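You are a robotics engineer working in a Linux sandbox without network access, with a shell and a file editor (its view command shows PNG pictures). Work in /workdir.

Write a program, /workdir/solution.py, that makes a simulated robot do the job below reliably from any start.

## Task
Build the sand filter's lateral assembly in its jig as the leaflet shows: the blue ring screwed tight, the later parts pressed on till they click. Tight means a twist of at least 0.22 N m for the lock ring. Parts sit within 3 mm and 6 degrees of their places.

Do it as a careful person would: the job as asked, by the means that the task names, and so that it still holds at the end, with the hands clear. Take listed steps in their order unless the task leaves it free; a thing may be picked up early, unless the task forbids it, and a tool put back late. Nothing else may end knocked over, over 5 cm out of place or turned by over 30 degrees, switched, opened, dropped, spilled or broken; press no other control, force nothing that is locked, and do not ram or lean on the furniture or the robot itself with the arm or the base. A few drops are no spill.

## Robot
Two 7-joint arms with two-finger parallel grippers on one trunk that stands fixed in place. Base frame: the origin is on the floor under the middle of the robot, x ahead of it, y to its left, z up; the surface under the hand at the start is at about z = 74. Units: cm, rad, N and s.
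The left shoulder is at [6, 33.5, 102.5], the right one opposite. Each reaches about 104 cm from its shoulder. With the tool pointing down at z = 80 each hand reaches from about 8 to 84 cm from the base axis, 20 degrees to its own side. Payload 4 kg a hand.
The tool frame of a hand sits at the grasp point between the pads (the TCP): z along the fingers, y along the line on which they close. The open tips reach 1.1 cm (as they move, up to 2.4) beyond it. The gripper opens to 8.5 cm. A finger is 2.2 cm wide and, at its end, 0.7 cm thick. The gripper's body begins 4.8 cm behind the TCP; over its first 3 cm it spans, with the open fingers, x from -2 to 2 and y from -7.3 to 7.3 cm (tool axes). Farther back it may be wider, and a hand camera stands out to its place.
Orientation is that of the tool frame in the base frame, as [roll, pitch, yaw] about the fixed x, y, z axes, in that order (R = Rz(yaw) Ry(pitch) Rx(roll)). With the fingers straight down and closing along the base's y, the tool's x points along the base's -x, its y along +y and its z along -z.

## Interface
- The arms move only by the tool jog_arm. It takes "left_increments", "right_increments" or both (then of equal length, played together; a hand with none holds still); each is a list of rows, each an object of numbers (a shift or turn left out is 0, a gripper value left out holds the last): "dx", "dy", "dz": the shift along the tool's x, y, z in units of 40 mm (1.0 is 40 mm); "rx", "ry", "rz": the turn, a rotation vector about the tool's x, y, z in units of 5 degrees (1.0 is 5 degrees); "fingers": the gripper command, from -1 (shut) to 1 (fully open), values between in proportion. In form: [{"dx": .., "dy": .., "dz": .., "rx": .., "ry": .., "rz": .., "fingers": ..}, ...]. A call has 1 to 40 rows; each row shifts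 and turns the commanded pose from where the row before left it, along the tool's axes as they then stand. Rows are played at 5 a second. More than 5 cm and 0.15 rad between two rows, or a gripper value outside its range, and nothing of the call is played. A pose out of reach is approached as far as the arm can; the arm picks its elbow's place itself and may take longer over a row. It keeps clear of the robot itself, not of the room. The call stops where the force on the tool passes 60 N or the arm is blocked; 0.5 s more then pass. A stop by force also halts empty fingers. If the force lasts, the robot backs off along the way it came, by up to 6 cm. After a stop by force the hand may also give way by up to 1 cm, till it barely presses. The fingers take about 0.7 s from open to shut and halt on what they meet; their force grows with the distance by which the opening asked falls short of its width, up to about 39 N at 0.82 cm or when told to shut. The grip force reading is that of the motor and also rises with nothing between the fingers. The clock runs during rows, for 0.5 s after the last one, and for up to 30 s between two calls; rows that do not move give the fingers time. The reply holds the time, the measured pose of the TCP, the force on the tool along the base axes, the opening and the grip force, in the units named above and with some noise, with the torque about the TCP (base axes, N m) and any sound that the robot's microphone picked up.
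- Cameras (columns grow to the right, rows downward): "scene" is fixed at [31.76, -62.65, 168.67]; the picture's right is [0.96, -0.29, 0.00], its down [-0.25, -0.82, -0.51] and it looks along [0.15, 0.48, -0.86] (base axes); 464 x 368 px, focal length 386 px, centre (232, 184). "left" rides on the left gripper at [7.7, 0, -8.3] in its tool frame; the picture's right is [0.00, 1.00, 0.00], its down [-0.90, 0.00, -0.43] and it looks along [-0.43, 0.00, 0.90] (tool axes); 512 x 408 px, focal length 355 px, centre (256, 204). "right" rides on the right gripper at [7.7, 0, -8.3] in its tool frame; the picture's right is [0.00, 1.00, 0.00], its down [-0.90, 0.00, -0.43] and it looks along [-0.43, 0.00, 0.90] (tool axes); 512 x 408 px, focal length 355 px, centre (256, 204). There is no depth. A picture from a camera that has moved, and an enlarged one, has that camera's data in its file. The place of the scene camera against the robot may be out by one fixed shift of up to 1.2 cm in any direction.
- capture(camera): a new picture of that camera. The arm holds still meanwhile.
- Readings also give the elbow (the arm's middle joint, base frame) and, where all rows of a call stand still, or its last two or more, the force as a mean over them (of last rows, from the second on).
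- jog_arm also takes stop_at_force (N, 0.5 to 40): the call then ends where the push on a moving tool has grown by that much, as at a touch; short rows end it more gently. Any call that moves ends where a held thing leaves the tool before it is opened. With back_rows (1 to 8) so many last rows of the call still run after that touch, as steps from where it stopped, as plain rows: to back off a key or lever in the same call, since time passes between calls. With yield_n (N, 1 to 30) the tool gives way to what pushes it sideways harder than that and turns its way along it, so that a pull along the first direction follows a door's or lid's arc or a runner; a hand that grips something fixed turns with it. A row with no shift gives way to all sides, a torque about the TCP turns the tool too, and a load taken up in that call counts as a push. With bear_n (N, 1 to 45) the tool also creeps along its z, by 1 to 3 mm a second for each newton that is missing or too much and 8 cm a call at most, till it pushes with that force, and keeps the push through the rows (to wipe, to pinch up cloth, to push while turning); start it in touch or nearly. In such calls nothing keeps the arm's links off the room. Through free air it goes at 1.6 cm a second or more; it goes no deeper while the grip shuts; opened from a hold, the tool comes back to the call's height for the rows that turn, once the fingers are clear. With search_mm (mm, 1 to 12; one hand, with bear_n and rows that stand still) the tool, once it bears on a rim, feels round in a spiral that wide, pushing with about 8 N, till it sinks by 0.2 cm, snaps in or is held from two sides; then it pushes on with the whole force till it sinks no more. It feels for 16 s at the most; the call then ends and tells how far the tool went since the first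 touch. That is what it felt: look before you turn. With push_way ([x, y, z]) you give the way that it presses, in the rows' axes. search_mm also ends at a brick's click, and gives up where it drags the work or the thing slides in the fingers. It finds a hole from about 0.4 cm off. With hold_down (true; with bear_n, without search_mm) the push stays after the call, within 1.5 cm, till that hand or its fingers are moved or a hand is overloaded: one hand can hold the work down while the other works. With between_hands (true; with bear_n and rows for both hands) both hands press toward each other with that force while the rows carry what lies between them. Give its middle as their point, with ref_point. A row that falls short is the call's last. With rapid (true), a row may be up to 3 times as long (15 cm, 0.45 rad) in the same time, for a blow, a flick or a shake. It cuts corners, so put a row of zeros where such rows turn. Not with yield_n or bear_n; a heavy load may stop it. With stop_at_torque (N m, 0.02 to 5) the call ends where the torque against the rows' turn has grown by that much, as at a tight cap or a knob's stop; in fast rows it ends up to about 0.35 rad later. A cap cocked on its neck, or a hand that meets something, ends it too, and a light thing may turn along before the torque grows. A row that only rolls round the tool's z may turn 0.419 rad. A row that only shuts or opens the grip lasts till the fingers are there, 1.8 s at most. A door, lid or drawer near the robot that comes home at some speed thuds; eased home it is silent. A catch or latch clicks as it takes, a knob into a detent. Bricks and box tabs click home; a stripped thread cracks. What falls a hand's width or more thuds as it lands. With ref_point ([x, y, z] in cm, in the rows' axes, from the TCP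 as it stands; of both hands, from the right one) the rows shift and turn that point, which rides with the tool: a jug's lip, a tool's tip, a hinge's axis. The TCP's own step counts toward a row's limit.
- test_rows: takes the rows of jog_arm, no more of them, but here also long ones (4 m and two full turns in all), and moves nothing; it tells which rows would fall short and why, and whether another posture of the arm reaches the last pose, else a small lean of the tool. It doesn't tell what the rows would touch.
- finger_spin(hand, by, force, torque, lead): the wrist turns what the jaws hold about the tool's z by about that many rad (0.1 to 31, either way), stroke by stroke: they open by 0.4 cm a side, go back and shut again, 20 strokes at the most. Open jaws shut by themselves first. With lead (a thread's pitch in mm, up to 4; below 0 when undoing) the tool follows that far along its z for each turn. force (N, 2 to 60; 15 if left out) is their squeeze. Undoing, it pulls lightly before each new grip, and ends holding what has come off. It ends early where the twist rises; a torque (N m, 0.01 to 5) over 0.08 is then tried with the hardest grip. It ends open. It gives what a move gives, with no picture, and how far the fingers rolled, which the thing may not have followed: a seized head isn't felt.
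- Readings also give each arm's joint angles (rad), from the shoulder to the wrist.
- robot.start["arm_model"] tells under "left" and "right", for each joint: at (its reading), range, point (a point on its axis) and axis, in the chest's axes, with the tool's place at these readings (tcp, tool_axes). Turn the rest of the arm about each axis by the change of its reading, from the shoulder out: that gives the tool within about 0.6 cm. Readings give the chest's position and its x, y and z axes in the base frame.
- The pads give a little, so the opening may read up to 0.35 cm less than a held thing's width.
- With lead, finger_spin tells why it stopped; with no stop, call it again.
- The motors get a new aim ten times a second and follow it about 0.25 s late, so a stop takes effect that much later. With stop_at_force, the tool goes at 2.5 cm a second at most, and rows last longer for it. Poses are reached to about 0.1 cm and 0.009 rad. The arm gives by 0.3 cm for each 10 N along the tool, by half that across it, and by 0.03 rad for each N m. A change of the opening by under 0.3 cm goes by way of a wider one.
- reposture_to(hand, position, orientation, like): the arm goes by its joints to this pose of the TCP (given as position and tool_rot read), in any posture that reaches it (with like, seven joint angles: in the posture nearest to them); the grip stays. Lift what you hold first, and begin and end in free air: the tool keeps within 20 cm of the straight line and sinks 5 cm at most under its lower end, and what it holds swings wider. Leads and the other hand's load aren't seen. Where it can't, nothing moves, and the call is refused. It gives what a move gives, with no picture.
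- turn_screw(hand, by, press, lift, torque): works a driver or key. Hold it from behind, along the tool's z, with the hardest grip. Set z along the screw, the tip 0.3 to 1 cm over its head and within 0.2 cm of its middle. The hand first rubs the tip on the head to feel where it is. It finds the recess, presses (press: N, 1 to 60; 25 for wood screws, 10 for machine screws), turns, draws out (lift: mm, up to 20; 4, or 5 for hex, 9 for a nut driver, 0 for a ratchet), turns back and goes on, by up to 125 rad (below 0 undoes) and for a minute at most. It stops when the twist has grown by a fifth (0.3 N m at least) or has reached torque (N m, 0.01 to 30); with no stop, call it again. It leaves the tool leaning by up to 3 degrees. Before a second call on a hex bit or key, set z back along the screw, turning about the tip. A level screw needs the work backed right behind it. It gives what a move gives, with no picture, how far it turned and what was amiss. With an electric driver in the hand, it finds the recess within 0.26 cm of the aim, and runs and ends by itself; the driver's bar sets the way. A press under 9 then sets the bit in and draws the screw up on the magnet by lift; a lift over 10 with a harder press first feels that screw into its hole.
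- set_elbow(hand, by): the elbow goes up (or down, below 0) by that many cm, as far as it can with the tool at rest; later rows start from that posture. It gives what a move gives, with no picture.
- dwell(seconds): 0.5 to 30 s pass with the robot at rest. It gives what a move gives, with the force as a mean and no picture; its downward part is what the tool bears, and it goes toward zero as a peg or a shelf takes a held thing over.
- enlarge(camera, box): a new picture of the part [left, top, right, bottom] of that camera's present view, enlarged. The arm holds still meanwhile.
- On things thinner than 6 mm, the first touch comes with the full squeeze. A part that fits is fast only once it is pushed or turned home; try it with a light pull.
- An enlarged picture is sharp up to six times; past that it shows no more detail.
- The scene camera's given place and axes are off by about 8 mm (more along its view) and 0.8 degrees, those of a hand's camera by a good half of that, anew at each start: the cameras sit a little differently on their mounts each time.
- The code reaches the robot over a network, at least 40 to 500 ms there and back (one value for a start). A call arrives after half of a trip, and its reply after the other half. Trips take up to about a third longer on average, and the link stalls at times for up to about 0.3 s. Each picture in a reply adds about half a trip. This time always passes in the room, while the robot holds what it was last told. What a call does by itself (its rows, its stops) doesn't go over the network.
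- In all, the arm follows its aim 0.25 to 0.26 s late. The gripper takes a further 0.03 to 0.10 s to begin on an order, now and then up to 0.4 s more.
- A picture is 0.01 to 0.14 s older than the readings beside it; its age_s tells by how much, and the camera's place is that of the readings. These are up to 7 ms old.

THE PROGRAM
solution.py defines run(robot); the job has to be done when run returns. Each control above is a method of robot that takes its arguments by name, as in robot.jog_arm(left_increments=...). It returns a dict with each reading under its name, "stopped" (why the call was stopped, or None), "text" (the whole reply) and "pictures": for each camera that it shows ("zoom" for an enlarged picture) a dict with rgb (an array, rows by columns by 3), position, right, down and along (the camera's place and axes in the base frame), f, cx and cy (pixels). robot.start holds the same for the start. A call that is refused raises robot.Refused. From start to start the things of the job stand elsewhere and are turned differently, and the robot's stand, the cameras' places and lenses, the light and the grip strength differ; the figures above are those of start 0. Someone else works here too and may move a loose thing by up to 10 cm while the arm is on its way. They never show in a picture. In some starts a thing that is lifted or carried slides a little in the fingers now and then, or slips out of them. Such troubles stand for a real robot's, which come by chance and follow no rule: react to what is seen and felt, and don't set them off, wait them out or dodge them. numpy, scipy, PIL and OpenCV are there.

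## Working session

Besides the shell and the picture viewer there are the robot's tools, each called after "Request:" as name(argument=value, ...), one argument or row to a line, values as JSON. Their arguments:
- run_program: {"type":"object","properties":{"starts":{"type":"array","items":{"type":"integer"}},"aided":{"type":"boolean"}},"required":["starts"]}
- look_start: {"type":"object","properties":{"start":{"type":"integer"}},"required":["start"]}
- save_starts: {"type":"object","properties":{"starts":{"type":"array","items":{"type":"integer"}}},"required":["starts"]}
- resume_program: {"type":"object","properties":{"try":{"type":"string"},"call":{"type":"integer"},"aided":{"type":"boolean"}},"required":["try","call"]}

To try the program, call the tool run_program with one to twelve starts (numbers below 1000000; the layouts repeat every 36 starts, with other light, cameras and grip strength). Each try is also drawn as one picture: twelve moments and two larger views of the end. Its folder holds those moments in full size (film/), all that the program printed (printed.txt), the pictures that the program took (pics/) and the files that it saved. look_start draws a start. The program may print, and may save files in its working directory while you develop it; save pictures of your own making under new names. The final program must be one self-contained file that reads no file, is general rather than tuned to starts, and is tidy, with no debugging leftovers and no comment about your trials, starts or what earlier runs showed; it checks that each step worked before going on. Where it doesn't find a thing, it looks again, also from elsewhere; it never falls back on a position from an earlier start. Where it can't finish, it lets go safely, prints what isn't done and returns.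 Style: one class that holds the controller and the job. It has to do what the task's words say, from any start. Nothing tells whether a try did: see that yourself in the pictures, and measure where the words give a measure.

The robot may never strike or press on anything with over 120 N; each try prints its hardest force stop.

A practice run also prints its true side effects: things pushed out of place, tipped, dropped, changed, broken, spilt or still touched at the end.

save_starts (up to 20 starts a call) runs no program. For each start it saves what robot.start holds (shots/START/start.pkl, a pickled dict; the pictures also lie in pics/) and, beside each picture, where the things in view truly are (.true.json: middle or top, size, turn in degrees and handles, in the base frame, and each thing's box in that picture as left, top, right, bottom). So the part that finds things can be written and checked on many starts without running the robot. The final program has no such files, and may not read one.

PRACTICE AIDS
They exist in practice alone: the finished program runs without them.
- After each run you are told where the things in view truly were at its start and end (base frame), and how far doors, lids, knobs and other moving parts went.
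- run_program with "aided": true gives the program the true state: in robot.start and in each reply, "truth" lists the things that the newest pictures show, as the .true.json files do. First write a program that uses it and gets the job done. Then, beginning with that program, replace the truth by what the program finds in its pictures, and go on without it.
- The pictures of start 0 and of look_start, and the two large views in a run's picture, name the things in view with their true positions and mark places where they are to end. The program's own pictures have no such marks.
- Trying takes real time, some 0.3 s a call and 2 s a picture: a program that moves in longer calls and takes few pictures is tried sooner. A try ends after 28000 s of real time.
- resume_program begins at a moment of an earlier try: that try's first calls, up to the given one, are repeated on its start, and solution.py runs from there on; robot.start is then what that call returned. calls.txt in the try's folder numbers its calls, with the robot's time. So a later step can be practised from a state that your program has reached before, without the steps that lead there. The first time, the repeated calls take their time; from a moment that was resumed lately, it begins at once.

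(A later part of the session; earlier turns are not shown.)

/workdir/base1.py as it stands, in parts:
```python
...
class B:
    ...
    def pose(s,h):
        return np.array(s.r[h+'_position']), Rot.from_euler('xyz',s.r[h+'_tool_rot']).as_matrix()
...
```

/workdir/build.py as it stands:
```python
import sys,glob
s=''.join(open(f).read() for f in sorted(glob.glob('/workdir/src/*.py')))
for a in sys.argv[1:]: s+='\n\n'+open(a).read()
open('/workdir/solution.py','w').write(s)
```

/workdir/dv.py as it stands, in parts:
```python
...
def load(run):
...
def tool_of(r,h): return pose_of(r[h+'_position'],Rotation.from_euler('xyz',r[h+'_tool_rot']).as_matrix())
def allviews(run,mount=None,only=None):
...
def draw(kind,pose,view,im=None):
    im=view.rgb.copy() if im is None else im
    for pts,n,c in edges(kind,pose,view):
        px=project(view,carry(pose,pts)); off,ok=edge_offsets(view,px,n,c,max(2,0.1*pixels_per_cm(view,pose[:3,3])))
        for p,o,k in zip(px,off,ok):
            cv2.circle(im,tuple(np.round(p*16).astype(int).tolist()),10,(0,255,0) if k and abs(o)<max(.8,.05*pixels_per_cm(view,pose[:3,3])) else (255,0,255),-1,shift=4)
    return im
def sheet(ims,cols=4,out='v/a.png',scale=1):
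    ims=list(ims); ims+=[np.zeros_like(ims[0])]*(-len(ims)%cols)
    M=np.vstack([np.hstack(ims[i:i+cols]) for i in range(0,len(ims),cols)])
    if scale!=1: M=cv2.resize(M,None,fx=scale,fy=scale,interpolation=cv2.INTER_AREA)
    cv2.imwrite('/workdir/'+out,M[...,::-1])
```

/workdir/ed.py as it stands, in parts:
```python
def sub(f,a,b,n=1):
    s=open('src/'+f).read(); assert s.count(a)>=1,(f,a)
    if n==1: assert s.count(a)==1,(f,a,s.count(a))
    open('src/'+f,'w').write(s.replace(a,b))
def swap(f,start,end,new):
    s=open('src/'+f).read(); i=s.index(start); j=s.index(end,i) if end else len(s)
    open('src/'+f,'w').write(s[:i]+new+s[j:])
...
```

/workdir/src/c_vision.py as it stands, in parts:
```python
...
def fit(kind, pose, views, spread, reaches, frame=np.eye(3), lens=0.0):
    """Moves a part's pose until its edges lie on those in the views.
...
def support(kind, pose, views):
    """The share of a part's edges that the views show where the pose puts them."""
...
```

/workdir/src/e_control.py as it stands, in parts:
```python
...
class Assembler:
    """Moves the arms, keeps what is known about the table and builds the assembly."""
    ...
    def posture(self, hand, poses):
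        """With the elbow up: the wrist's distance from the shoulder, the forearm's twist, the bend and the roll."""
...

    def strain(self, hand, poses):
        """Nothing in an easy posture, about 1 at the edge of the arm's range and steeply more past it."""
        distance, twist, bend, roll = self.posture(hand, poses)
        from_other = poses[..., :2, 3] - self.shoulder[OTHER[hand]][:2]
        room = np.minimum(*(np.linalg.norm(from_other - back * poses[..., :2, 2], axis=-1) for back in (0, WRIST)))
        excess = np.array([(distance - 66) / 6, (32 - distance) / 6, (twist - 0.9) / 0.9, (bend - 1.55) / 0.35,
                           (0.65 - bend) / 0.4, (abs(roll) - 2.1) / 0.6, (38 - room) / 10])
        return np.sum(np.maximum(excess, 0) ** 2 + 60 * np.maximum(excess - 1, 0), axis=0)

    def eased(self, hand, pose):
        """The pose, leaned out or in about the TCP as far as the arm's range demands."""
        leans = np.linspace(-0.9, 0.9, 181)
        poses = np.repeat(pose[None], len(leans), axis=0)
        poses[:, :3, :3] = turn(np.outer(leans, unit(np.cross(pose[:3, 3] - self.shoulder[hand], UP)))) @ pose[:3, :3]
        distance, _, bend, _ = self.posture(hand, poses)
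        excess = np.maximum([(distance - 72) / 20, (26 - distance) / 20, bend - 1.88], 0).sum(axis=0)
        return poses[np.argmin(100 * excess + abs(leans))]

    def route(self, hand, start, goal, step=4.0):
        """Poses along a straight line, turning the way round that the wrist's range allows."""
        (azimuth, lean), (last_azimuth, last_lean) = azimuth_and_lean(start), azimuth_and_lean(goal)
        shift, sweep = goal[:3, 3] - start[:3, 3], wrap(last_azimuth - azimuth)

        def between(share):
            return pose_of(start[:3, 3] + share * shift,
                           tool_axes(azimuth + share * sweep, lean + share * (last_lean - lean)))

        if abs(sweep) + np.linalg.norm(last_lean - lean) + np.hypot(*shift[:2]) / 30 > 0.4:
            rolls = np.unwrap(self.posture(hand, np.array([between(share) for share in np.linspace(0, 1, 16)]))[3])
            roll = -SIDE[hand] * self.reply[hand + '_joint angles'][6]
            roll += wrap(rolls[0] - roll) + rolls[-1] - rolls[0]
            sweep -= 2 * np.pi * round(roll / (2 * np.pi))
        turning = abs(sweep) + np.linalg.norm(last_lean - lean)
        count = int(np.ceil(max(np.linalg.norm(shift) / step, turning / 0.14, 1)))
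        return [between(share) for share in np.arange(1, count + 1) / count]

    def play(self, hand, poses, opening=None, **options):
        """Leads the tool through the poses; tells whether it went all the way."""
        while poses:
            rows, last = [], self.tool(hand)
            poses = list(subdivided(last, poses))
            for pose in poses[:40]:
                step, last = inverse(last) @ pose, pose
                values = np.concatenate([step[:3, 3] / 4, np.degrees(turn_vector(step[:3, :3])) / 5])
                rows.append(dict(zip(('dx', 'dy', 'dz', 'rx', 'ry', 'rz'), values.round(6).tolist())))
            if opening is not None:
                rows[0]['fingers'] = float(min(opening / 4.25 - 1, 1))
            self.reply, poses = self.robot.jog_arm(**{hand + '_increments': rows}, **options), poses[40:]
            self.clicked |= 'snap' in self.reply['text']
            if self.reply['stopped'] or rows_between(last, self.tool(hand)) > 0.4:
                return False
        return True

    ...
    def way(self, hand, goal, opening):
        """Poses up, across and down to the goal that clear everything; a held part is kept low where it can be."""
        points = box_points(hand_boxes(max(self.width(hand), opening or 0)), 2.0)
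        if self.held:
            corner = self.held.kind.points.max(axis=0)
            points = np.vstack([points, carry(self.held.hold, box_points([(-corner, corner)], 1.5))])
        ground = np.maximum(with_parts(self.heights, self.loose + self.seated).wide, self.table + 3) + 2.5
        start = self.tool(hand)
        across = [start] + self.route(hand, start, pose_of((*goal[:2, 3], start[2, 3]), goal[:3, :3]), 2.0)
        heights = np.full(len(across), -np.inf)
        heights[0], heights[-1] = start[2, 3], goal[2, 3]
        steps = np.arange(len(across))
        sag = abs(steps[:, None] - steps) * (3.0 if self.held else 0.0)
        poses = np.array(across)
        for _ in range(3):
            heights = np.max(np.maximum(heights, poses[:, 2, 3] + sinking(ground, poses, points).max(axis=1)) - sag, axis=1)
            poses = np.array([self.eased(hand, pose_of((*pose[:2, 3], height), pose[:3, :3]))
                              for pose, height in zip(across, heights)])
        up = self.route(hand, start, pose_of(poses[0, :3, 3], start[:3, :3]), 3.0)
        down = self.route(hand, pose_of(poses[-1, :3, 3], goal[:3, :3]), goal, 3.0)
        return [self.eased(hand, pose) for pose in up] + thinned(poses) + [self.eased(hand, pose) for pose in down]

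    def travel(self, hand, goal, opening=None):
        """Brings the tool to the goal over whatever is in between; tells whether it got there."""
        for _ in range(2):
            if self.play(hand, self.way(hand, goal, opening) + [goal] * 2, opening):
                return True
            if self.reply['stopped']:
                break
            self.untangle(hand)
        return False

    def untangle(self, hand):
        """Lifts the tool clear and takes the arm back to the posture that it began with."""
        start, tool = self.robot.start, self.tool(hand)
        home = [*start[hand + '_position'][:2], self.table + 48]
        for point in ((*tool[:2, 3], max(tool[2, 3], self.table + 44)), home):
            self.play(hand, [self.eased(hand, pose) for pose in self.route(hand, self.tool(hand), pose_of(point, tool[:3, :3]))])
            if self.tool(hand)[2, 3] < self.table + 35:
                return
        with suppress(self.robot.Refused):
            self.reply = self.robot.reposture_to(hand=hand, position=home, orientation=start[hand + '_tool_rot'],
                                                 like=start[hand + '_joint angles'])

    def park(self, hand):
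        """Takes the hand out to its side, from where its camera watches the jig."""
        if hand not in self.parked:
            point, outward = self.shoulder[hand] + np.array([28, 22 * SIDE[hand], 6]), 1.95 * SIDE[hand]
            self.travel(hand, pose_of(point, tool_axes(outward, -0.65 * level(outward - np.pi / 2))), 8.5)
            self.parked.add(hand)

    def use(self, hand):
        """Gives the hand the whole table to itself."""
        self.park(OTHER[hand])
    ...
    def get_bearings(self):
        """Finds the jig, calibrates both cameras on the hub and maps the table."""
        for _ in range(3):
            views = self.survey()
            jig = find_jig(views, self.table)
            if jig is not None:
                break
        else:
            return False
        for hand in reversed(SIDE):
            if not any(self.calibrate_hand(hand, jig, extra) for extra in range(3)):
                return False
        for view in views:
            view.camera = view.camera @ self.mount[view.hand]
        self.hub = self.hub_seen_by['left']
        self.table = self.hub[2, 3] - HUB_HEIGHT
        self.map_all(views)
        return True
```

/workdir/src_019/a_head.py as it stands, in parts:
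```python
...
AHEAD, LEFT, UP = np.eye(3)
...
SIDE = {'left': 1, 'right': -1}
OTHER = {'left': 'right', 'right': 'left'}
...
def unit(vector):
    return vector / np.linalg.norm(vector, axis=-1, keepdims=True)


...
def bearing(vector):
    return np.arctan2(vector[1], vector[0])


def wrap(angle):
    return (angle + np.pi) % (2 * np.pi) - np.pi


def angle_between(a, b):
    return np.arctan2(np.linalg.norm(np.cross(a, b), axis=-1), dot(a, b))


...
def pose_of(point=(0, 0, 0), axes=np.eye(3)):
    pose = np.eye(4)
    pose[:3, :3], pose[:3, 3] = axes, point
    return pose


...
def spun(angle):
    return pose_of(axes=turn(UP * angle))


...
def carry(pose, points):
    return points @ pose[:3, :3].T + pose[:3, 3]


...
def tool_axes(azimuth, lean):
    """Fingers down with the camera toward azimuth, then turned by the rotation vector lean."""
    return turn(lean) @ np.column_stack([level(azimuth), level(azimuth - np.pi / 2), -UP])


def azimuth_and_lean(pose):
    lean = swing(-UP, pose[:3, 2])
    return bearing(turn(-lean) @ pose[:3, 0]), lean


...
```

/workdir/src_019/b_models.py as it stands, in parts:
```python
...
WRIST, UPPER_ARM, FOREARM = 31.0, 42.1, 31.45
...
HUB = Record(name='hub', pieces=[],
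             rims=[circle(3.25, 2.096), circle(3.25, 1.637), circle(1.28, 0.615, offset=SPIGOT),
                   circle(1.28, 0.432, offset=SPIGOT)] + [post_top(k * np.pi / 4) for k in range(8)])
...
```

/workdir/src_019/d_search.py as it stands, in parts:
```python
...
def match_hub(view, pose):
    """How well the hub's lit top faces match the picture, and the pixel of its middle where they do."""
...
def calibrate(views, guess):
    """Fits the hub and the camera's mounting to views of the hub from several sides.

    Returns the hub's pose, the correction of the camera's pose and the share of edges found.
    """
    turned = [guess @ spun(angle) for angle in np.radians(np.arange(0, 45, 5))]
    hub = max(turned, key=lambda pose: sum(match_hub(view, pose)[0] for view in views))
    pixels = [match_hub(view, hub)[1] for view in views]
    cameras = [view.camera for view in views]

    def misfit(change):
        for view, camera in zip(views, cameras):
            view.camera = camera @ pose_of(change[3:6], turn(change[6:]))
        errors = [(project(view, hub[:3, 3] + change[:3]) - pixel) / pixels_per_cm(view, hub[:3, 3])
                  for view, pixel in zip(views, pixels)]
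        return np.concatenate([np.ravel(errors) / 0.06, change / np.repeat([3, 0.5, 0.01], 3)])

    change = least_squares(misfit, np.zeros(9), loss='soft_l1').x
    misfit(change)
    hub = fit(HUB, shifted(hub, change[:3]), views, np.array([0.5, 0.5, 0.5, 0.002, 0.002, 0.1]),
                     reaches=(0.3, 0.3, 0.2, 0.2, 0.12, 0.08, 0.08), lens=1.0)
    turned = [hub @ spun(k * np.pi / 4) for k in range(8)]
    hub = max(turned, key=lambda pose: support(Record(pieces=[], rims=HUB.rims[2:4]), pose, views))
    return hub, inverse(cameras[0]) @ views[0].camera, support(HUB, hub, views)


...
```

```bash
cd /workdir && cat dev_rec.py dev_log.py t24.py t21.py ed.py lg.py dv.py; ls runs
```

```text
import pickle as _pk, time as _time
class _Rec:
    def __init__(s, robot):
        s.robot=robot; s.start=robot.start; s.Refused=robot.Refused; s.n=0
        s.f=open('log.pkl','wb'); s.put('start',{},robot.start,True)
    def put(s,name,kw,r,full=False):
        r=dict(r)
        if not full and r.get('pictures'): r['pictures']={k:{a:b for a,b in p.items() if a!='rgb'} for k,p in r['pictures'].items()}
        _pk.dump((s.n,name,kw,r),s.f); s.f.flush()
    def __getattr__(s,name):
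        fn=getattr(s.robot,name)
        def call(**kw):
            try: r=fn(**kw)
            except s.Refused as e:
                print('REFUSED',name,str(e)[:200]); s.put('refused',kw,{'text':str(e)}); raise
            s.n+=1; s.put(name,kw,r); return r
        return call
import traceback as _tb
_KEY={'lateral':'slotted','hub cover':'cover','lock ring':'lock ring','air bleed tube':'bleed tube','bleed screen':'screen','standpipe':'standpipe','diffuser cup':'cup','sand shield':'shield'}
_S=Record(score=[],a=None,f=None,truth=None)
_lk=likeness
def likeness(k,p,v):
    s=_lk(k,p,v); _S.score.append(s); return s
_tr=track
def track(*a,**k):
    r=_tr(*a,**k); _S.score.append(r[1]); return r
def _say(*x):
    print(f"[{_S.rec.n:3d} {_S.a.reply['clock']:4.0f}]",*x,file=_S.f,flush=True)
def _f(v): return '('+','.join(f'{x:.2f}' for x in v)+')'
def _err(kind,pose):
    T=[t for t in _S.truth or [] if _KEY[kind.name] in t['name'] and 'board' not in t['name']]
    if not T: return ''
    return ' err'+_f(min((pose[:3,3]-t['centre'] for t in T),key=np.linalg.norm))
def _tilt(T): return round(np.degrees(angle_between(T[:3,2],-UP)))
def _wrap(name,pre=None,post=None):
    fn=getattr(Assembler,name)
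    def w(self,*a,**k):
        c=pre(self,*a,**k) if pre else None
        _S.score=[]; r=fn(self,*a,**k)
        if post: post(self,r,c,*a,**k)
        return r
    setattr(Assembler,name,w)
def _sc(): return ' lk '+' '.join(f'{s:.2f}' for s in sorted(_S.score)[::-1][:3])
_wrap('take',lambda s,m:_say('TAKE',m.part.kind.name,m.hand,_f(m.part.pose[:3,3]),f'cost {m.cost:.1f} tilt {_tilt(m.part.pose@m.grip)}/{_tilt(m.put)} ->',_f(m.target[:3,3])),lambda s,r,c,m:_say('  took',r,'w',s.width(m.hand)))
_wrap('put',None,lambda s,r,c,m:_say('  PUT',r))
_wrap('observe',None,lambda s,r,c,h,p:_say('  obs',None if r is None else round(r,2),_f(p.pose[:3,3]),_sc(),_err(p.kind,p.pose)))
_wrap('measure_hold',None,lambda s,r,c,h:_say('  hold',round(r,2),_f(s.held.hold[:3,3]),_f(s.held.hold[:3,2]),_sc(),_err(s.held.kind,s.tool(h)@s.held.hold)))
_wrap('lower',None,lambda s,r,c,h,g,f:_say('  lower',r,_f(s.tool(h)[:3,3]-g[:3,3])))
_wrap('press_again',lambda s,m:_say('PRESS_AGAIN'))
_wrap('sits',None,lambda s,r,c,p,seat:gap(p.pose,s.hub@seat)<3 and _say('  sits',r,_f(p.pose[:3,3]-(s.hub@seat)[:3,3]),round(np.degrees(angle_between(p.pose[:3,2],(s.hub@seat)[:3,2])),1)))
_wrap('inspect',None,lambda s,r,c,p:_say('  inspect',p.kind.name,r,f'was {p.score:.2f}',_f(p.pose[:3,3]),_f(p.pose[:3,2]),_sc(),_err(p.kind,p.pose)))
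_wrap('find_again',lambda s,p:_say('  FIND_AGAIN',p.kind.name,_f(p.pose[:3,3])))
_wrap('survey',lambda s:_say('SURVEY'))
_wrap('untangle',lambda s,h:_say('  UNTANGLE',s.reply[h+'_joint angles'],' '.join(l for l in s.reply['text'].split('\n') if 'reach' in l or 'stopped' in l)[-110:]))
_wrap('put_away',lambda s:_say('  PUT_AWAY'))
_wrap('review',lambda s,k:_say('REVIEW'))
_wrap('settle',lambda s,h,g,t=0:(_S.rec.n,gap(s.tool(h),g)),lambda s,r,c,h,g,t=0:_S.rec.n>c[0] and _say('  settle',_S.rec.n-c[0],round(c[1],2),round(gap(s.tool(h),g),2)))
_wrap('take_stock',None,lambda s,r,c,v:_say('  stock',' '.join(f"{p.kind.name.split()[-1][:4]}({p.pose[0,3]:.0f},{p.pose[1,3]:.0f},{p.pose[2,3]:.1f})" for p in s.loose)))
_wrap('calibrate_hand',None,lambda s,r,c,h,j,e:_say('cal',h,r,*((_f(s.hub_seen_by[h][:3,3]),round(np.degrees(bearing(s.hub_seen_by[h][:3,0])),2),_f(s.mount[h][:3,3])) if r else ())))
_wrap('tighten',None,lambda s,r,c,p:_say('TIGHTEN',r))
_wrap('travel',None,lambda s,r,c,h,g,o=None:r or _say('  TRAVEL SHORT',_f(s.tool(h)[:3,3]),_f(g[:3,3]),s.reply[h+'_joint angles']))
def run(robot):
    _S.f=open('dev.txt','w'); _S.rec=rec=_Rec(robot); put=rec.put
    def tap(name,kw,r,full=False):
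        put(name,kw,r,full)
        if r.get('truth'): _S.truth=r['truth']
        t=r.get('text','')
        if name in('finger_spin',) or r.get('stopped') or 'heard' in t or 'search_mm' in kw:
            keep=[l.strip() for l in t.split('\n') if not l.startswith(('left_','right_','chest','clock','truth')) and l.strip()]
            _say('    ~',name,'search' if 'search_mm' in kw else '',' | '.join(keep)[:260])
    rec.put=tap
    _S.a=a=Assembler(rec)
    try: a.run()
    except Exception: _say(_tb.format_exc()); print(_tb.format_exc()[-600:])
    _pk.dump(dict(mount=a.mount,hub=a.hub_seen_by),open('cal.pkl','wb'))
    print('clock',a.reply['clock'],'calls',rec.n)
from dv import *
ims=[]
for st in (1,5,6,7,9,13,18,19):
    run=f'020_start{st}'; d,L=load(run); hubt=[t for e in L for t in e[3].get('truth') or [] if t['name']=='filter hub'][0]['centre']
    V=[v for v in allviews(run,None,range(17,34)) if v.zoom and v.hand=='right'][:7]
    hub,mount,share=calibrate(V[:6],pose_of(np.array(hubt)+(.3,-.2,0)))
    far=V[6]; far.camera=far.camera@mount
    p=fit(HUB,hub,[far],np.array([.5,.5,.5,.001,.001,.001]),(0.5,.3,.2,.12,.08))
    print(st,round(share,2),mount[:3,3],'far support',round(support(HUB,hub,[far]),2),'shift in cam',(p-hub)[:3,3]@far.camera[:3,:3],round(support(HUB,p,[far]),2),match_hub(far,hub),project(far,hub[:3,3]))
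    ims.append(draw(HUB,hub,far))
sheet(ims,4)
from dv import *
for run in sorted(glob.glob('runs/019_*')+glob.glob('runs/018_*')):
    d,L=load(run[5:]); out=[]
    for h in SIDE:
        J=np.array([r[h+'_joint angles'] for n,name,kw,r in L if 'left_position' in r])
        out.append(f"{h[0]} j1 {J[:,0].min():.1f}..{J[:,0].max():.1f} j2 {J[:,1].min():.2f} j3 {J[:,2].min():.1f}..{J[:,2].max():.1f} flip {np.sum((J[:,1]<-.15)&(abs(J[:,2])>1.2))}")
    print(run[5:],*out,sep=' | ')
d,L=load('020_start5')
for i,(n,name,kw,r) in enumerate(L):
    if name=='reposture_to': print(n,kw,r['clock']-[e[3]['clock'] for e in L[:i] if 'clock' in e[3]][-1],r['text'][-300:]); break
print(L[0][3]['arm_model'])
def sub(f,a,b,n=1):
    s=open('src/'+f).read(); assert s.count(a)>=1,(f,a)
    if n==1: assert s.count(a)==1,(f,a,s.count(a))
    open('src/'+f,'w').write(s.replace(a,b))
def swap(f,start,end,new):
    s=open('src/'+f).read(); i=s.index(start); j=s.index(end,i) if end else len(s)
    open('src/'+f,'w').write(s[:i]+new+s[j:])
E,J,S,V,M,T,H='e_control.py','f_job.py','d_search.py','c_vision.py','b_models.py','d_terrain.py','a_head.py'
import sys,glob,re
# lg.py run_start [from_call [to_call]] [-v]
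v='-v' in sys.argv; a=[x for x in sys.argv[1:] if x!='-v']
f=glob.glob(f'runs/{a[0]}/dev.txt')[0]; lo=int(a[1]) if len(a)>1 else 0; hi=int(a[2]) if len(a)>2 else 1e9; last=None; n=0
for l in open(f):
    m=re.match(r'\[ *(\d+)',l)
    if m: n=int(m.group(1))
    if not lo<=n<=hi: continue
    l=re.sub(r"(left|right) joints allow a turn about the tool's z of: \[[^\]]*\] \|?",'',l.rstrip())
    l=re.sub(r"stopped in row (\d+) \(\w+ hand\): the force on the tool changed by as much.*",r'touch@\1',l).replace('tool went since the first touch','went').replace('jog_arm','')
    l=re.sub(r' +',' ',l); l=re.sub(r'(?<![0-9])0\.','.',l)
    if l==last: continue
    last=l
    if not v:
        if re.search(r'obs (\.\d+) .*lk (\.[6-9]|1)',l) or re.search(r'hold \.[0-2].*lk (\.[7-9]|1)',l) or re.search(r'settle \d \S+ \.[01]',l) or 'took True' in l or 'sits True' in l or 'lower True' in l or 'PUT True' in l or re.search(r'~ (heard: snap \| )?touch@',l): continue
    print(l[:230])
import pickle,glob,sys,os,time,json
for f in sorted(glob.glob('/workdir/src/*.py')):
    pass
exec(''.join(open(f).read() for f in sorted(glob.glob('/workdir/src/*.py'))))
np.set_printoptions(precision=3,suppress=True,linewidth=220)
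def load(run):
    d=glob.glob(f'/workdir/runs/{run:03d}_*')[0] if isinstance(run,int) else '/workdir/runs/'+run
    L=[]
    with open(d+'/log.pkl','rb') as f:
        while True:
            try: L.append(pickle.load(f))
            except Exception: break
    fs=sorted((f for f in glob.glob(d+'/pics/*.png') if not os.path.basename(f).startswith('000')),key=lambda f:int(os.path.basename(f).split('_')[0]))
    it=iter(fs)
    for n,name,kw,r in L[1:]:
        if name in('capture','enlarge'): r['file']=next(it,None)
    return d,L
def pic(d,n,r):
    (k,p),=r['pictures'].items()
    p=dict(p); p['rgb']=cv2.imread(r['file'])[...,::-1].copy(); return p
def tool_of(r,h): return pose_of(r[h+'_position'],Rotation.from_euler('xyz',r[h+'_tool_rot']).as_matrix())
def allviews(run,mount=None,only=None):
    d,L=load(run); st=L[0][3]; last=st; out=[]
    tint={h:table_tint([st['pictures'][h]['rgb']]) for h in SIDE}
    for n,name,kw,r in L[1:]:
        if name in('capture','enlarge'):
            h=kw['camera']
            if h=='scene' or (only and n not in only): continue
            v=make_view(pic(d,n,r),(mount or {}).get(h,np.eye(4)),tint[h],tool_of(last,h),last[h+'_gripper_width']); v.hand=h; v.n=n; v.zoom=name=='enlarge'; v.truth=r.get('truth'); out.append(v)
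        elif name!='refused' and 'left_position' in r: last=r
    return out
def draw(kind,pose,view,im=None):
    im=view.rgb.copy() if im is None else im
    for pts,n,c in edges(kind,pose,view):
        px=project(view,carry(pose,pts)); off,ok=edge_offsets(view,px,n,c,max(2,0.1*pixels_per_cm(view,pose[:3,3])))
        for p,o,k in zip(px,off,ok):
            cv2.circle(im,tuple(np.round(p*16).astype(int).tolist()),10,(0,255,0) if k and abs(o)<max(.8,.05*pixels_per_cm(view,pose[:3,3])) else (255,0,255),-1,shift=4)
    return im
def sheet(ims,cols=4,out='v/a.png',scale=1):
    ims=list(ims); ims+=[np.zeros_like(ims[0])]*(-len(ims)%cols)
    M=np.vstack([np.hstack(ims[i:i+cols]) for i in range(0,len(ims),cols)])
    if scale!=1: M=cv2.resize(M,None,fx=scale,fy=scale,interpolation=cv2.INTER_AREA)
    cv2.imwrite('/workdir/'+out,M[...,::-1])
002_start0
003_start0
004_start0
005_start0
006_start0
007_start0
008_start0
009_start0
010_start0
011_start0
012_start0
013_start0
014_start0
015_start16
015_start2
015_start8
016_start0
016_start10
016_start11
016_start14
016_start15
016_start17
016_start4
016_start9
017_start0
017_start1
017_start5
017_start7
018_start1
018_start10
018_start11
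018_start14
018_start15
018_start17
018_start2
018_start4
018_start5
018_start7
018_start8
018_start9
019_start1
019_start12
019_start13
019_start14
019_start16
019_start3
019_start4
019_start5
019_start6
019_start7
019_start8
019_start9
020_start1
020_start13
020_start18
020_start19
020_start5
020_start6
020_start7
020_start9
```

```bash
cd /workdir && cat > t25.py <<'EOF'
from dv import *
for run in sorted(glob.glob('runs/020_*')+glob.glob('runs/019_*')+glob.glob('runs/018_*')):
    d,L=load(run[5:])
    for h in SIDE:
        R=[(n,name,r) for n,name,kw,r in L if 'left_position' in r]
        was=False; k=0
        for i,(n,name,r) in enumerate(R):
            J=r[h+'_joint angles']; tw=(J[1]<-.15 and abs(J[2])>1.2) or abs(J[0])>2 or abs(J[2])>2
            if tw and not was and k<2:
                k+=1
                print(run[5:],h,'start',np.round(R[0][2][h+'_joint angles'][:3],1))
                for n2,name2,r2 in R[max(i-2,0):i+2]:
                    print('    ',n2,name2[:4],np.round(r2[h+'_position']),np.round(r2[h+'_joint angles'],1))
            was=tw
EOF
python3 t25.py | head -120
```

```text
018_start15 left start [-0.8  0.5 -1.4]
     342 jog_ [49. 44. 82.] [-0.4  0.6 -0.3  1.8  0.2  0.7 -0.4]
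     344 jog_ [ 41.  53. 111.] [-1.1  0.1 -0.2  1.7 -0.5  1.2  0.8]
     346 jog_ [ 46.  32. 111.] [-1.6 -0.3 -1.6  1.7  0.1  1.1 -0.3]
     348 jog_ [ 41.  53. 109.] [-1.3  0.1 -0.4  1.8 -0.5  1.2  0.8]
018_start15 left start [-0.8  0.5 -1.4]
     346 jog_ [ 46.  32. 111.] [-1.6 -0.3 -1.6  1.7  0.1  1.1 -0.3]
     348 jog_ [ 41.  53. 109.] [-1.3  0.1 -0.4  1.8 -0.5  1.2  0.8]
     350 jog_ [ 46.  32. 109.] [-1.6 -0.4 -1.5  1.7 -0.1  1.1 -0.2]
     352 jog_ [ 45.  52. 117.] [-3.  -0.4 -1.7  1.3 -0.7  1.8  0.8]
018_start2 left start [-0.1  0.2 -0.6]
     84 jog_ [ 66.   9. 109.] [ 0.6  0.6  0.   1.   0.4  1.3 -0.4]
     86 jog_ [ 42.  24. 109.] [-0.2  0.  -0.   1.8 -0.5  1.2  0.9]
     88 jog_ [ 32.   6. 109.] [-0.6 -0.2 -1.6  1.8  0.3  1.1 -0.5]
     90 jog_ [52. 38. 81.] [-0.5  0.7 -0.6  1.7  0.5  0.8 -0.9]
018_start5 left start [-0.8  0.7 -1.6]
     29 jog_ [ 38.  56. 115.] [-1.2  0.2 -0.8  1.3  0.2  1.6 -0.1]
     31 jog_ [ 38.  56. 115.] [-1.2  0.2 -0.8  1.3  0.2  1.6 -0.1]
     32 jog_ [ 43.   4. 104.] [-1.5 -0.3 -1.8  1.9 -0.6  0.8  0.6]
     34 jog_ [ 34.  -5. 114.] [-1.5 -0.4 -2.   1.3 -0.4  1.5  1. ]
018_start7 right start [-0.6  0.4 -1.3]
     318 jog_ [49. -9. 93.] [-1.   1.8 -1.1  2.2 -1.6  0.5 -0.4]
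     319 jog_ [ 49. -10.  86.] [-1.   1.9 -1.   2.1 -1.5  0.5 -0.4]
     320 jog_ [ 37. -56. 112.] [-1.5  0.9 -2.   1.4 -2.3 -1.9  2.2]
     321 jog_ [ 37. -56. 118.] [-1.5  0.7 -1.9  1.2 -2.5 -2.   2.4]
018_start8 left start [0.2 0.3 0.6]
     259 jog_ [ 54.  46. 111.] [ 0.   0.3  0.8  1.5 -0.7  1.4  0.8]
     261 jog_ [ 55.  25. 111.] [ 1.   0.3  0.7  1.5  0.2  1.1 -0.4]
     263 jog_ [ 25.  75. 109.] [ 0.8 -0.8  1.3  1.7  0.7  1.2 -0.3]
     265 jog_ [ 41.  62. 108.] [ 1.8 -0.4  1.8  1.7  0.9  1.4 -1. ]
018_start8 left start [0.2 0.3 0.6]
     305 jog_ [ 49.  22. 116.] [ 2.  -0.4  1.7  1.5 -0.   1.3  0.3]
     307 jog_ [ 39.   3. 116.] [ 1.8  0.1  0.9  1.5  0.3  1.3 -0.5]
     309 jog_ [ 39.  56. 114.] [ 1.6 -0.6  1.5  1.4  0.6  1.8 -0.6]
     310 jog_ [ 39.  56. 114.] [ 1.6 -0.6  1.5  1.4  0.6  1.8 -0.6]
018_start9 left start [-0.8  0.5 -1.4]
     31 jog_ [ 38.  55. 114.] [-1.   0.2 -0.6  1.3  0.1  1.6 -0.1]
     32 jog_ [ 42.   9. 104.] [-1.3 -0.1 -1.7  2.  -0.3  0.7  0.4]
     34 jog_ [ 37.  -3. 115.] [-1.7 -0.5 -2.1  1.1 -0.4  1.7  1. ]
     36 jog_ [ 35.  -4. 101.] [-1.5 -0.6 -2.2  1.5 -0.   1.2  1.6]
018_start9 left start [-0.8  0.5 -1.4]
     365 jog_ [ 39.  -1. 114.] [ 0.4  0.3 -1.   1.5  0.8  1.5 -0.8]
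     367 jog_ [ 47.   2. 103.] [ 1.3  1.8  1.4  0.7  0.6  2.  -2.6]
     368 jog_ [ 47.   2. 103.] [ 1.2  2.   2.2  0.6  0.1  2.1 -2.3]
     369 jog_ [ 47.   2. 103.] [ 1.2  2.   2.2  0.6  0.1  2.  -2.3]
019_start3 right start [0.8 0.3 0. ]
     48 jog_ [ 38. -56. 114.] [ 0.1  0.3  1.   1.4 -0.2  1.7  0.3]
     49 jog_ [ 43. -20. 110.] [ 0.9  0.   0.2  1.8  0.5  1.2 -0.8]
     51 jog_ [ 45. -41. 110.] [ 1.2 -0.3  1.5  1.8 -0.2  1.1  0.5]
     53 jog_ [ 26. -18. 109.] [ 0.6 -0.2 -0.5  2.   0.4  1.3 -0.9]
019_start4 left start [-0.1  0.4 -0.5]
     276 jog_ [45. -0. 88.] [ 0.3  0.8 -0.8  1.5  0.6  1.1  2. ]
     277 jog_ [ 47.  12. 116.] [-0.2  0.2 -0.5  1.4 -0.4  1.3  0.5]
     279 jog_ [ 28.   0. 114.] [-0.3 -0.4 -1.2  1.8  0.1  1.  -0.3]
     281 jog_ [ 38.  55. 114.] [-0.4  0.2  0.3  1.3 -0.1  1.6  0.1]
019_start5 left start [-0.8  0.7 -1.6]
     29 jog_ [ 38.  55. 115.] [-1.2  0.2 -0.8  1.3  0.2  1.6 -0.1]
     31 jog_ [ 38.  55. 115.] [-1.2  0.2 -0.8  1.3  0.2  1.6 -0.1]
     32 jog_ [ 43.   4. 104.] [-1.5 -0.3 -1.8  1.9 -0.6  0.8  0.6]
     34 jog_ [ 34.  -5. 114.] [-1.5 -0.4 -2.   1.3 -0.4  1.5  1. ]
019_start7 right start [-0.6  0.4 -1.3]
     49 jog_ [ 30. -31. 109.] [-1.4 -1.  -0.7  2.  -0.5  1.4  0.4]
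     51 jog_ [ 23. -51. 109.] [-1.3 -0.2  0.1  2.  -0.5  1.4  1.1]
     53 jog_ [ 55. -18. 116.] [-1.9 -0.7 -1.5  1.2 -0.5  1.4  0.2]
     55 jog_ [ 57. -39. 116.] [-2.8 -0.5 -1.8  1.3 -1.   1.7  0.9]
019_start7 right start [-0.6  0.4 -1.3]
     390 jog_ [ 47. -18. 111.] [-0.6  0.2 -0.7  1.6 -0.4  1.2  0.6]
     392 jog_ [ 22.   3. 107.] [-0.5 -0.9 -1.   2.  -0.7  1.   0.4]
     394 jog_ [ 43.  -6. 109.] [-1.9 -0.4 -1.8  1.6 -0.9  1.5  1.1]
     396 jog_ [ 38. -55. 114.] [-2.9 -0.5 -1.5  1.3 -0.5  1.8  0.6]
019_start8 left start [0.2 0.3 0.6]
     138 jog_ [46. -0. 86.] [ 0.4  0.7 -0.6  1.6  0.5  1.   0.8]
     139 jog_ [ 48.  12. 111.] [-0.2  0.2 -0.5  1.5 -0.4  1.2  0.5]
     141 jog_ [ 29.   0. 109.] [-0.4 -0.4 -1.3  1.9  0.1  0.8 -0.3]
     143 jog_ [ 42. -10.  83.] [-1.8 -1.1 -2.   1.4 -1.1  1.3 -1.3]
019_start8 left start [0.2 0.3 0.6]
     333 jog_ [ 38.  56. 114.] [-1.4  0.6 -1.6  1.3  0.6  1.8 -0.6]
     335 jog_ [ 38.  56. 114.] [-1.4  0.6 -1.6  1.3  0.6  1.8 -0.6]
     336 jog_ [ 25.  75. 109.] [-2.3  0.9 -1.9  1.6  0.7  1.3 -0.4]
     338 jog_ [ 42.  62. 108.] [-1.3  0.5 -1.3  1.6  1.   1.5 -1.1]
019_start9 left start [-0.8  0.5 -1.4]
     31 jog_ [ 37.  55. 114.] [-1.1  0.2 -0.6  1.3  0.1  1.6 -0.1]
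     32 jog_ [ 42.   9. 104.] [-1.2 -0.1 -1.6  2.  -0.3  0.7  0.4]
     34 jog_ [ 37.  -3. 115.] [-1.7 -0.5 -2.1  1.1 -0.4  1.7  1. ]
     36 jog_ [28.  1. 96.] [-0.9 -0.4 -2.1  2.1  0.5  0.6  0.8]
019_start9 right start [ 0.2  0.6 -0.5]
     252 jog_ [45.  4. 92.] [ 1.1  0.6  0.5  1.6 -0.4  0.9  0.5]
     254 jog_ [ 29.   3. 113.] [ 1.8 -0.   0.4  1.8  0.7  1.1 -0.9]
     256 jog_ [ 49.  -7. 115.] [ 2.6 -0.5  1.8  1.4  0.1  1.3  0.1]
     258 jog_ [ 29.   3. 109.] [ 1.9  0.   0.5  1.9  0.7  1.  -1. ]
019_start9 right start [ 0.2  0.6 -0.5]
     256 jog_ [ 49.  -7. 115.] [ 2.6 -0.5  1.8  1.4  0.1  1.3  0.1]
     258 jog_ [ 29.   3. 109.] [ 1.9  0.   0.5  1.9  0.7  1.  -1. ]
     260 jog_ [ 49.  -7. 111.] [ 2.5 -0.5  1.8  1.5  0.1  1.1  0.1]
     262 jog_ [ 29.   3. 116.] [ 2.  -0.   0.6  1.7  0.7  1.2 -0.8]
020_start13 left start [ 0.1  0.3 -0.5]
     60 jog_ [ 34.  56. 109.] [-1.2  0.4 -0.2  1.5 -0.4  1.7 -0.9]
     62 jog_ [ 38.  -1. 109.] [-0.9 -0.7 -1.2  2.  -0.9  0.9  0.7]
     64 jog_ [ 21.  -8. 112.] [-0.5 -0.6 -1.4  1.7 -0.2  1.   0.6]
     66 jog_ [ 22. -10. 112.] [-1.2 -0.3 -2.8  1.6  0.7  1.3  0.3]
020_start19 left start [-0.2  0.3 -0.4]
     44 jog_ [ 47.  11. 114.] [ 0.   0.3 -0.6  1.3  0.1  1.4 -0.7]
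     46 jog_ [ 34.  55. 109.] [-1.   0.4  0.2  1.5 -0.5  1.8 -0.8]
     48 jog_ [ 34.   1. 107.] [-0.6 -0.4 -1.2  2.  -0.5  0.7  0.4]
     50 jog_ [ 17.  -3. 112.] [-0.2 -0.5 -1.1  1.8 -0.3  1.1  0.8]
020_start19 left start [-0.2  0.3 -0.4]
     48 jog_ [ 34.   1. 107.] [-0.6 -0.4 -1.2  2.  -0.5  0.7  0.4]
     50 jog_ [ 17.  -3. 112.] [-0.2 -0.5 -1.1  1.8 -0.3  1.1  0.8]
     52 jog_ [ 17.  -4. 112.] [-0.2 -0.5 -1.3  1.8 -0.2  1.1  0.9]
     53 jog_ [ 17.  -4. 118.] [-0.2 -0.4 -1.2  1.6 -0.1  1.3  0.9]
020_start5 left start [-0.8  0.7 -1.6]
     30 jog_ [ 34.  55. 108.] [-1.5  0.4 -0.6  1.5 -0.3  1.6 -1. ]
     32 jog_ [ 34.  55. 108.] [-1.5  0.4 -0.6  1.5 -0.3  1.6 -1. ]
     34 jog_ [ 43.   4. 104.] [-1.4 -0.4 -1.6  1.9 -0.8  0.9  0.8]
     36 jog_ [ 34.  -5. 114.] [-1.4 -0.5 -1.8  1.3 -0.5  1.5  1.1]
020_start5 left start [-0.8  0.7 -1.6]
     51 jog_ [ 34.  55. 108.] [-1.3  0.4 -0.3  1.5 -0.4  1.7 -0.9]
     53 jog_ [ 38.   4. 107.] [-1.  -0.6 -1.2  2.  -0.9  0.9  0.8]
     55 jog_ [ 26.  -5. 114.] [-0.8 -0.6 -1.3  1.6 -0.5  1.3  1. ]
     57 jog_ [ 23.  -4. 114.] [-0.4 -0.4 -1.6  1.7  0.3  1.1  1. ]Exception ignored on flushing sys.stdout:
BrokenPipeError: [Errno 32] Broken pipe
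```

```bash
cd /workdir && cat > e1.py <<'EOF'
from ed import *
sub(S,'''    """Fits the hub and the camera's mounting to views of the hub from several sides.

    Returns the hub's pose, the correction of the camera's pose and the share of edges found.
    """
    turned = [guess @ spun(angle) for angle in np.radians(np.arange(0, 45, 5))]
    hub = max(turned, key=lambda pose: sum(match_hub(view, pose)[0] for view in views))
    pixels = [match_hub(view, hub)[1] for view in views]
''','''    """Fits the hub and the camera's mounting to views of the hub from several sides; the last is from afar.

    Returns the hub's pose, the correction of the camera's pose and the share of edges found.
    """
    turned = [guess @ spun(angle) for angle in np.radians(np.arange(0, 45, 5))]
    hub = max(turned, key=lambda pose: sum(match_hub(view, pose)[0] for view in views[:-1]))
    pixels = [match_hub(view, hub)[1] for view in views[:-1]]
''')
sub(S,'''                     reaches=(0.3, 0.3''','''              reaches=(0.3, 0.3''')
EOF
python3 e1.py; cat > t24.py <<'EOF'
from dv import *
ims=[]
for st in (1,5,6,7,9,13,18,19):
    run=f'020_start{st}'; d,L=load(run); hubt=[t for e in L for t in e[3].get('truth') or [] if t['name']=='filter hub'][0]['centre']
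    V=[v for v in allviews(run,None,range(17,34)) if v.zoom and v.hand=='right'][:7]
    hub,mount,share=calibrate(V,pose_of(np.array(hubt)+(.3,-.2,0)))
    far=V[6]
    p=fit(HUB,hub,[far],np.array([.5,.5,.5,.001,.001,.001]),(0.5,.3,.2,.12,.08))
    print(st,round(share,2),hub[:3,3]-hubt,mount[:3,3],'far support',round(support(HUB,hub,[far]),2),'shift in cam',(p-hub)[:3,3]@far.camera[:3,:3],round(support(HUB,p,[far]),2))
    ims.append(draw(HUB,hub,far))
sheet(ims,4)
EOF
python3 t24.py
```

```text
1 0.84 [0.001 0.029 0.081] [0.174 0.2   0.16 ] far support 0.76 shift in cam [-0.017  0.006 -0.031] 0.75
5 0.87 [-0.021  0.019 -0.006] [-0.432  0.128 -1.404] far support 0.78 shift in cam [-0.032 -0.015 -0.004] 0.8
6 0.88 [0.033 0.013 0.002] [ 0.127 -0.238  0.086] far support 0.78 shift in cam [ 0.018 -0.004 -0.014] 0.79
7 0.88 [ 0.01  -0.054 -0.02 ] [-0.045  0.431  0.273] far support 0.8 shift in cam [-0.008 -0.012 -0.059] 0.81
9 0.88 [ 0.038 -0.012  0.077] [ 0.04  -0.045 -0.012] far support 0.8 shift in cam [-0.005  0.002 -0.041] 0.8
13 0.81 [0.008 0.066 0.078] [-0.6   -0.214 -0.656] far support 0.75 shift in cam [ 0.025  0.007 -0.074] 0.79
18 0.88 [ 0.027 -0.006  0.008] [ 0.048 -0.172 -0.111] far support 0.77 shift in cam [-0.031 -0.013 -0.132] 0.78
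19 0.87 [ 0.036 -0.035 -0.005] [ 0.43   0.367 -0.268] far support 0.74 shift in cam [-0.04   0.007 -0.084] 0.79
```

```bash
cd /workdir && cat > e2.py <<'EOF'
from ed import *
swap(E,'    def strain(self','    def eased(','''    def slouch(self, hand, poses):
        """With the elbow up: how far the upper arm leans out. Near upright, the shoulder's joints get tangled."""
        reach = poses[..., :3, 3] - WRIST * poses[..., :3, 2] - self.shoulder[hand]
        distance = np.linalg.norm(reach, axis=-1)
        cosine = (distance ** 2 + UPPER_ARM ** 2 - FOREARM ** 2) / (2 * distance * UPPER_ARM)
        return angle_between(reach, UP) - np.arccos(np.clip(cosine, -1, 1))

    def strain(self, hand, poses):
        """Nothing in an easy posture, about 1 at the edge of the arm's range and steeply more past it."""
        distance, twist, bend, roll = self.posture(hand, poses)
        from_other = poses[..., :2, 3] - self.shoulder[OTHER[hand]][:2]
        room = np.minimum(*(np.linalg.norm(from_other - back * poses[..., :2, 2], axis=-1) for back in (0, WRIST)))
        excess = np.array([(distance - 66) / 6, (32 - distance) / 6, (twist - 0.9) / 0.9, (bend - 1.55) / 0.35,
                           (0.65 - bend) / 0.4, (abs(roll) - 2.1) / 0.6, (38 - room) / 10,
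                           (0.1 - self.slouch(hand, poses)) / 0.5])
        return np.sum(np.maximum(excess, 0) ** 2 + 60 * np.maximum(excess - 1, 0), axis=0)

''')
swap(E,'    def route(self','    def play(','''    def route(self, hand, start, goal, step=4.0, bowed=False):
        """Poses along a line, straight or bowed about the shoulder, turning the way round that the wrist allows."""
        (azimuth, lean), (last_azimuth, last_lean) = azimuth_and_lean(start), azimuth_and_lean(goal)
        shift, sweep = goal[:3, 3] - start[:3, 3], wrap(last_azimuth - azimuth)
        radii = [np.linalg.norm(pose[:2, 3] - self.shoulder[hand][:2]) for pose in (start, goal)]

        def between(share):
            point = start[:3, 3] + share * shift
            if bowed:
                point[:2] = self.shoulder[hand][:2] + unit((point - self.shoulder[hand])[:2]) * np.interp(share, (0, 1), radii)
            return pose_of(point, tool_axes(azimuth + share * sweep, lean + share * (last_lean - lean)))

        if abs(sweep) + np.linalg.norm(last_lean - lean) + np.hypot(*shift[:2]) / 30 > 0.4:
            rolls = np.unwrap(self.posture(hand, np.array([between(share) for share in np.linspace(0, 1, 16)]))[3])
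            roll = -SIDE[hand] * self.reply[hand + '_joint angles'][6]
            roll += wrap(rolls[0] - roll) + rolls[-1] - rolls[0]
            sweep -= 2 * np.pi * round(roll / (2 * np.pi))
        turning = abs(sweep) + np.linalg.norm(last_lean - lean)
        count = int(np.ceil(max(np.linalg.norm(shift) / step, turning / 0.14, 1)))
        return [between(share) for share in np.arange(1, count + 1) / count]

''')
sub(E,"pose_of((*goal[:2, 3], start[2, 3]), goal[:3, :3]), 2.0)","pose_of((*goal[:2, 3], start[2, 3]), goal[:3, :3]), 2.0, True)")
swap(E,'    def travel(self','    def park(','''    def travel(self, hand, goal, opening=None):
        """Brings the tool to the goal over whatever is in between; tells whether it got there."""
        first, second, third = self.reply[hand + '_joint angles'][:3]
        if not self.held and (abs(third) > 1.1 and second < 0.2 or max(abs(first), abs(third)) > 2):
            self.untangle(hand)
        for _ in range(2):
            if self.play(hand, self.way(hand, goal, opening) + [goal] * 2, opening):
                return True
            if self.reply['stopped']:
                break
            self.untangle(hand)
        return False

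    def untangle(self, hand):
        """Lifts the tool clear and brings the elbow up by the arm's joints, there or else ahead of the shoulder."""
        tool = self.tool(hand)
        height = max(tool[2, 3], self.table + (44 if self.held else 36))
        for spot in (tool[:2, 3], self.shoulder[hand][:2] + (48, 0)):
            route = self.route(hand, self.tool(hand), pose_of((*spot, height), tool[:3, :3]))
            self.play(hand, [self.eased(hand, pose) for pose in route])
            now = self.tool(hand)
            if now[2, 3] < height - 4:
                return
            heading, (_, _, bend, roll) = bearing(carry(now, -WRIST * UP) - self.shoulder[hand]), self.posture(hand, now)
            like = np.array([-SIDE[hand] * heading, self.slouch(hand, now), 0, 1.5, 0, bend, -SIDE[hand] * roll])
            with suppress(self.robot.Refused):
                self.reply = self.robot.reposture_to(hand=hand, position=self.reply[hand + '_position'],
                                                     orientation=self.reply[hand + '_tool_rot'], like=like.tolist())
                return

''')
sub(E,'''        """Finds the jig, calibrates both cameras on the hub and maps the table."""
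''','''        """Finds the jig, calibrates both cameras on the hub and maps the table."""
        for hand in SIDE:
            self.untangle(hand)
''')
EOF
python3 e2.py; cat > t26.py <<'EOF'
from dv import *
d,L=load('019_start1')
class Rb: start=L[0][3]
a=Assembler(Rb)
for n,name,kw,r in L[:120:6]:
  if 'left_position' in r:
    for h in SIDE:
        now=tool_of(r,h); heading,(dist,tw,bend,roll)=bearing(carry(now,-WRIST*UP)-a.shoulder[h]),a.posture(h,now)
        print(n,h,np.round(r[h+'_joint angles'],2),np.round([-SIDE[h]*heading,a.slouch(h,now),0,1.5,0,bend,-SIDE[h]*roll],2))
EOF
python3 t26.py; cat t11.py
```

```text
0 left [-0.44  0.38 -0.84  1.52  0.28  1.38  2.72] [0.16 0.27 0.   1.5  0.   1.34 2.99]
0 right [-0.04  0.56 -0.71  1.31  0.36  1.39  2.49] [0.38 0.47 0.   1.5  0.   1.35 2.76]
6 left [-0.02  0.31 -0.5   1.26  0.22  1.11 -0.14] [0.33 0.28 0.   1.5  0.   1.1  0.  ]
6 right [-0.53  0.18  0.11  1.34 -0.02  1.62  0.04] [-0.6   0.18  0.    1.5   0.    1.62  0.01]
36 left [ 0.67  0.76 -0.79  1.11  0.86  1.69  1.06] [1.04 0.65 0.   1.5  0.   1.5  1.34]
36 right [-0.46  0.18  0.2   1.35 -0.04  1.62  0.06] [-0.6   0.17  0.    1.5   0.    1.62  0.  ]
42 left [-0.11  0.3  -0.46  1.25  0.09  1.44 -0.7 ] [ 0.22  0.27  0.    1.5   0.    1.44 -0.59]
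42 right [-0.46  0.18  0.2   1.35 -0.04  1.62  0.06] [-0.6   0.17  0.    1.5   0.    1.62  0.  ]
48 left [-1.08  0.22 -0.6   1.34  0.12  1.62 -0.1 ] [-0.61  0.17  0.    1.5   0.    1.62  0.  ]
48 right [-0.46  0.18  0.2   1.35 -0.04  1.62  0.06] [-0.6   0.17  0.    1.5   0.    1.62  0.01]
66 left [-0.78  0.56 -0.8   1.25  0.03  1.13  0.2 ] [-0.33  0.45  0.    1.5   0.    1.2   0.52]
66 right [-1.    0.22 -0.52  1.32  0.11  1.62 -0.1 ] [-0.6   0.18  0.    1.5   0.    1.62  0.  ]
72 left [ 0.44  0.75 -0.59  1.99  0.94  0.65 -0.35] [0.85 0.66 0.   1.5  0.   0.45 0.24]
72 right [-1.    0.22 -0.52  1.32  0.11  1.62 -0.09] [-0.6   0.18  0.    1.5   0.    1.62  0.  ]
78 left [ 0.35  1.06 -0.71  0.96  0.62  1.29  0.25] [0.62 0.97 0.   1.5  0.   1.21 0.56]
78 right [-1.    0.22 -0.52  1.32  0.11  1.62 -0.09] [-0.6   0.18  0.    1.5   0.    1.62  0.  ]
84 left [ 0.36  1.07 -0.71  0.96  0.63  1.29  0.24] [0.62 0.98 0.   1.5  0.   1.2  0.56]
84 right [-1.    0.22 -0.52  1.32  0.11  1.62 -0.09] [-0.6   0.18  0.    1.5   0.    1.62  0.  ]
96 left [ 0.46  0.81 -0.37  1.6   0.38  0.81 -1.39] [ 0.69  0.78  0.    1.5   0.    0.78 -1.09]
96 right [-1.    0.22 -0.52  1.32  0.11  1.62 -0.09] [-0.6   0.18  0.    1.5   0.    1.62  0.  ]
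102 left [ 0.27  0.68 -0.27  2.01  0.46  0.61 -1.31] [ 0.47  0.66  0.    1.5   0.    0.57 -1.05]
102 right [-1.    0.22 -0.52  1.32  0.11  1.62 -0.09] [-0.6   0.18  0.    1.5   0.    1.62  0.  ]
108 left [ 0.17  0.73 -0.62  1.72  0.52  0.87 -0.62] [ 0.56  0.64  0.    1.5   0.    0.79 -0.17]
108 right [-1.    0.22 -0.52  1.32  0.11  1.62 -0.09] [-0.6   0.18  0.    1.5   0.    1.62  0.  ]
114 left [-0.28  0.55 -0.54  2.09  0.46  0.64 -0.51] [ 0.13  0.48  0.    1.5   0.    0.58 -0.06]
114 right [-1.    0.22 -0.52  1.32  0.11  1.62 -0.09] [-0.6   0.18  0.    1.5   0.    1.62  0.  ]
from dv import *
C=pickle.load(open('cals.pkl','rb')); K={k.name:k for k in KINDS}
run='016_start10'
d,L=load(run); V=[v for v in allviews(run,C[run]['mount']) if not v.zoom]
class Fake:
    Refused=Exception
    def __init__(s,start): s.start=start; s.r=dict(start); s.rows=0; s.worst=(0,0)
    def jog_arm(s,**kw):
        for h in SIDE:
            rows=kw.get(h+'_increments')
            if not rows: continue
            assert len(rows)<=40
            T=pose_of(s.r[h+'_position'],Rotation.from_euler('xyz',s.r[h+'_tool_rot']).as_matrix())
            for r in rows:
                sh=np.array([r['dx'],r['dy'],r['dz']])*4; tw=np.radians(np.array([r['rx'],r['ry'],r['rz']])*5)
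                s.worst=(max(s.worst[0],np.linalg.norm(sh)),max(s.worst[1],np.linalg.norm(tw)))
                T=T@pose_of(sh,turn(tw)); s.rows+=1
            s.r=dict(s.r); s.r[h+'_position']=T[:3,3].tolist(); s.r[h+'_tool_rot']=Rotation.from_matrix(T[:3,:3]).as_euler('xyz').tolist()
            j=list(s.r[h+'_joint angles']); j[6]=float(-SIDE[h]*a.posture(h,T)[3]); s.r[h+'_joint angles']=j
        s.r['stopped']=None; s.r['text']=''
        return s.r
f=Fake(L[0][3]); a=Assembler(f); a.hub_seen_by=C[run]['hub']; a.hub=a.hub_seen_by['left']; a.table=a.hub[2,3]-HUB_HEIGHT
a.loose=[Record(kind=K[n],pose=p,shunned=[],score=1) for n,p in pickle.load(open(f'v/parts_{run}.pkl','rb')) if gap(p,a.hub)<65]
a.heights,a.bare=map_table(V,a.hub,a.loose)
for kind in KINDS:
    for p in [p for p in a.loose if p.kind is kind]:
        t0=time.time(); m=a.plan(p,a.open_seats(kind)); t1=time.time(); a.use(m.hand); r0=f.rows
        ok=a.travel(m.hand,backed(p.pose@m.grip,STANDOFF),4); a.glide(m.hand,p.pose@m.grip); r1=f.rows
        p.hand,p.hold,a.held=m.hand,inverse(m.grip),p; a.loose=[o for o in a.loose if o is not p]; ok2=a.travel(m.hand,shifted(a.lined_up(m),UP*5)); a.held=None; p.pose=a.hub@m.target; p.seat=m.target; a.seated.append(p)
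        print(kind.name,m.hand,ok,ok2,r1-r0,f.rows-r1,np.round(f.worst,3),round(t1-t0,1),round(time.time()-t1,1))
```

```bash
cd /workdir && sed -i 's/^    def jog_arm(s,\*\*kw):/    def reposture_to(s,**kw): return s.r\n    def jog_arm(s,**kw):/' t11.py && python3 t11.py | head -20 && python3 build.py dev_rec.py dev_log.py
```

```text
lateral left True True 40 18 [4.171 0.137] 1.5 0.3
lateral left True True 13 12 [4.449 0.137] 1.3 0.1
lateral left True True 31 13 [4.449 0.137] 1.2 0.2
lateral right True True 31 27 [4.449 0.137] 0.9 0.3
lateral right True True 31 15 [4.449 0.137] 0.9 0.2
lateral left True True 37 17 [4.497 0.137] 0.5 0.3
lateral right True True 45 29 [4.497 0.137] 0.4 0.3
lateral right True True 12 14 [4.497 0.137] 0.3 0.1
hub cover left True True 40 14 [4.497 0.14 ] 0.2 0.3
lock ring left True True 20 18 [4.497 0.14 ] 0.2 0.2
air bleed tube right True True 38 16 [4.497 0.14 ] 0.3 0.3
bleed screen right True True 22 14 [4.497 0.145] 0.4 0.1
standpipe right True True 41 41 [4.497 0.145] 0.5 0.2
diffuser cup right True True 43 20 [4.497 0.145] 0.3 0.2
sand shield left True True 22 23 [4.497 0.145] 0.2 0.3
```

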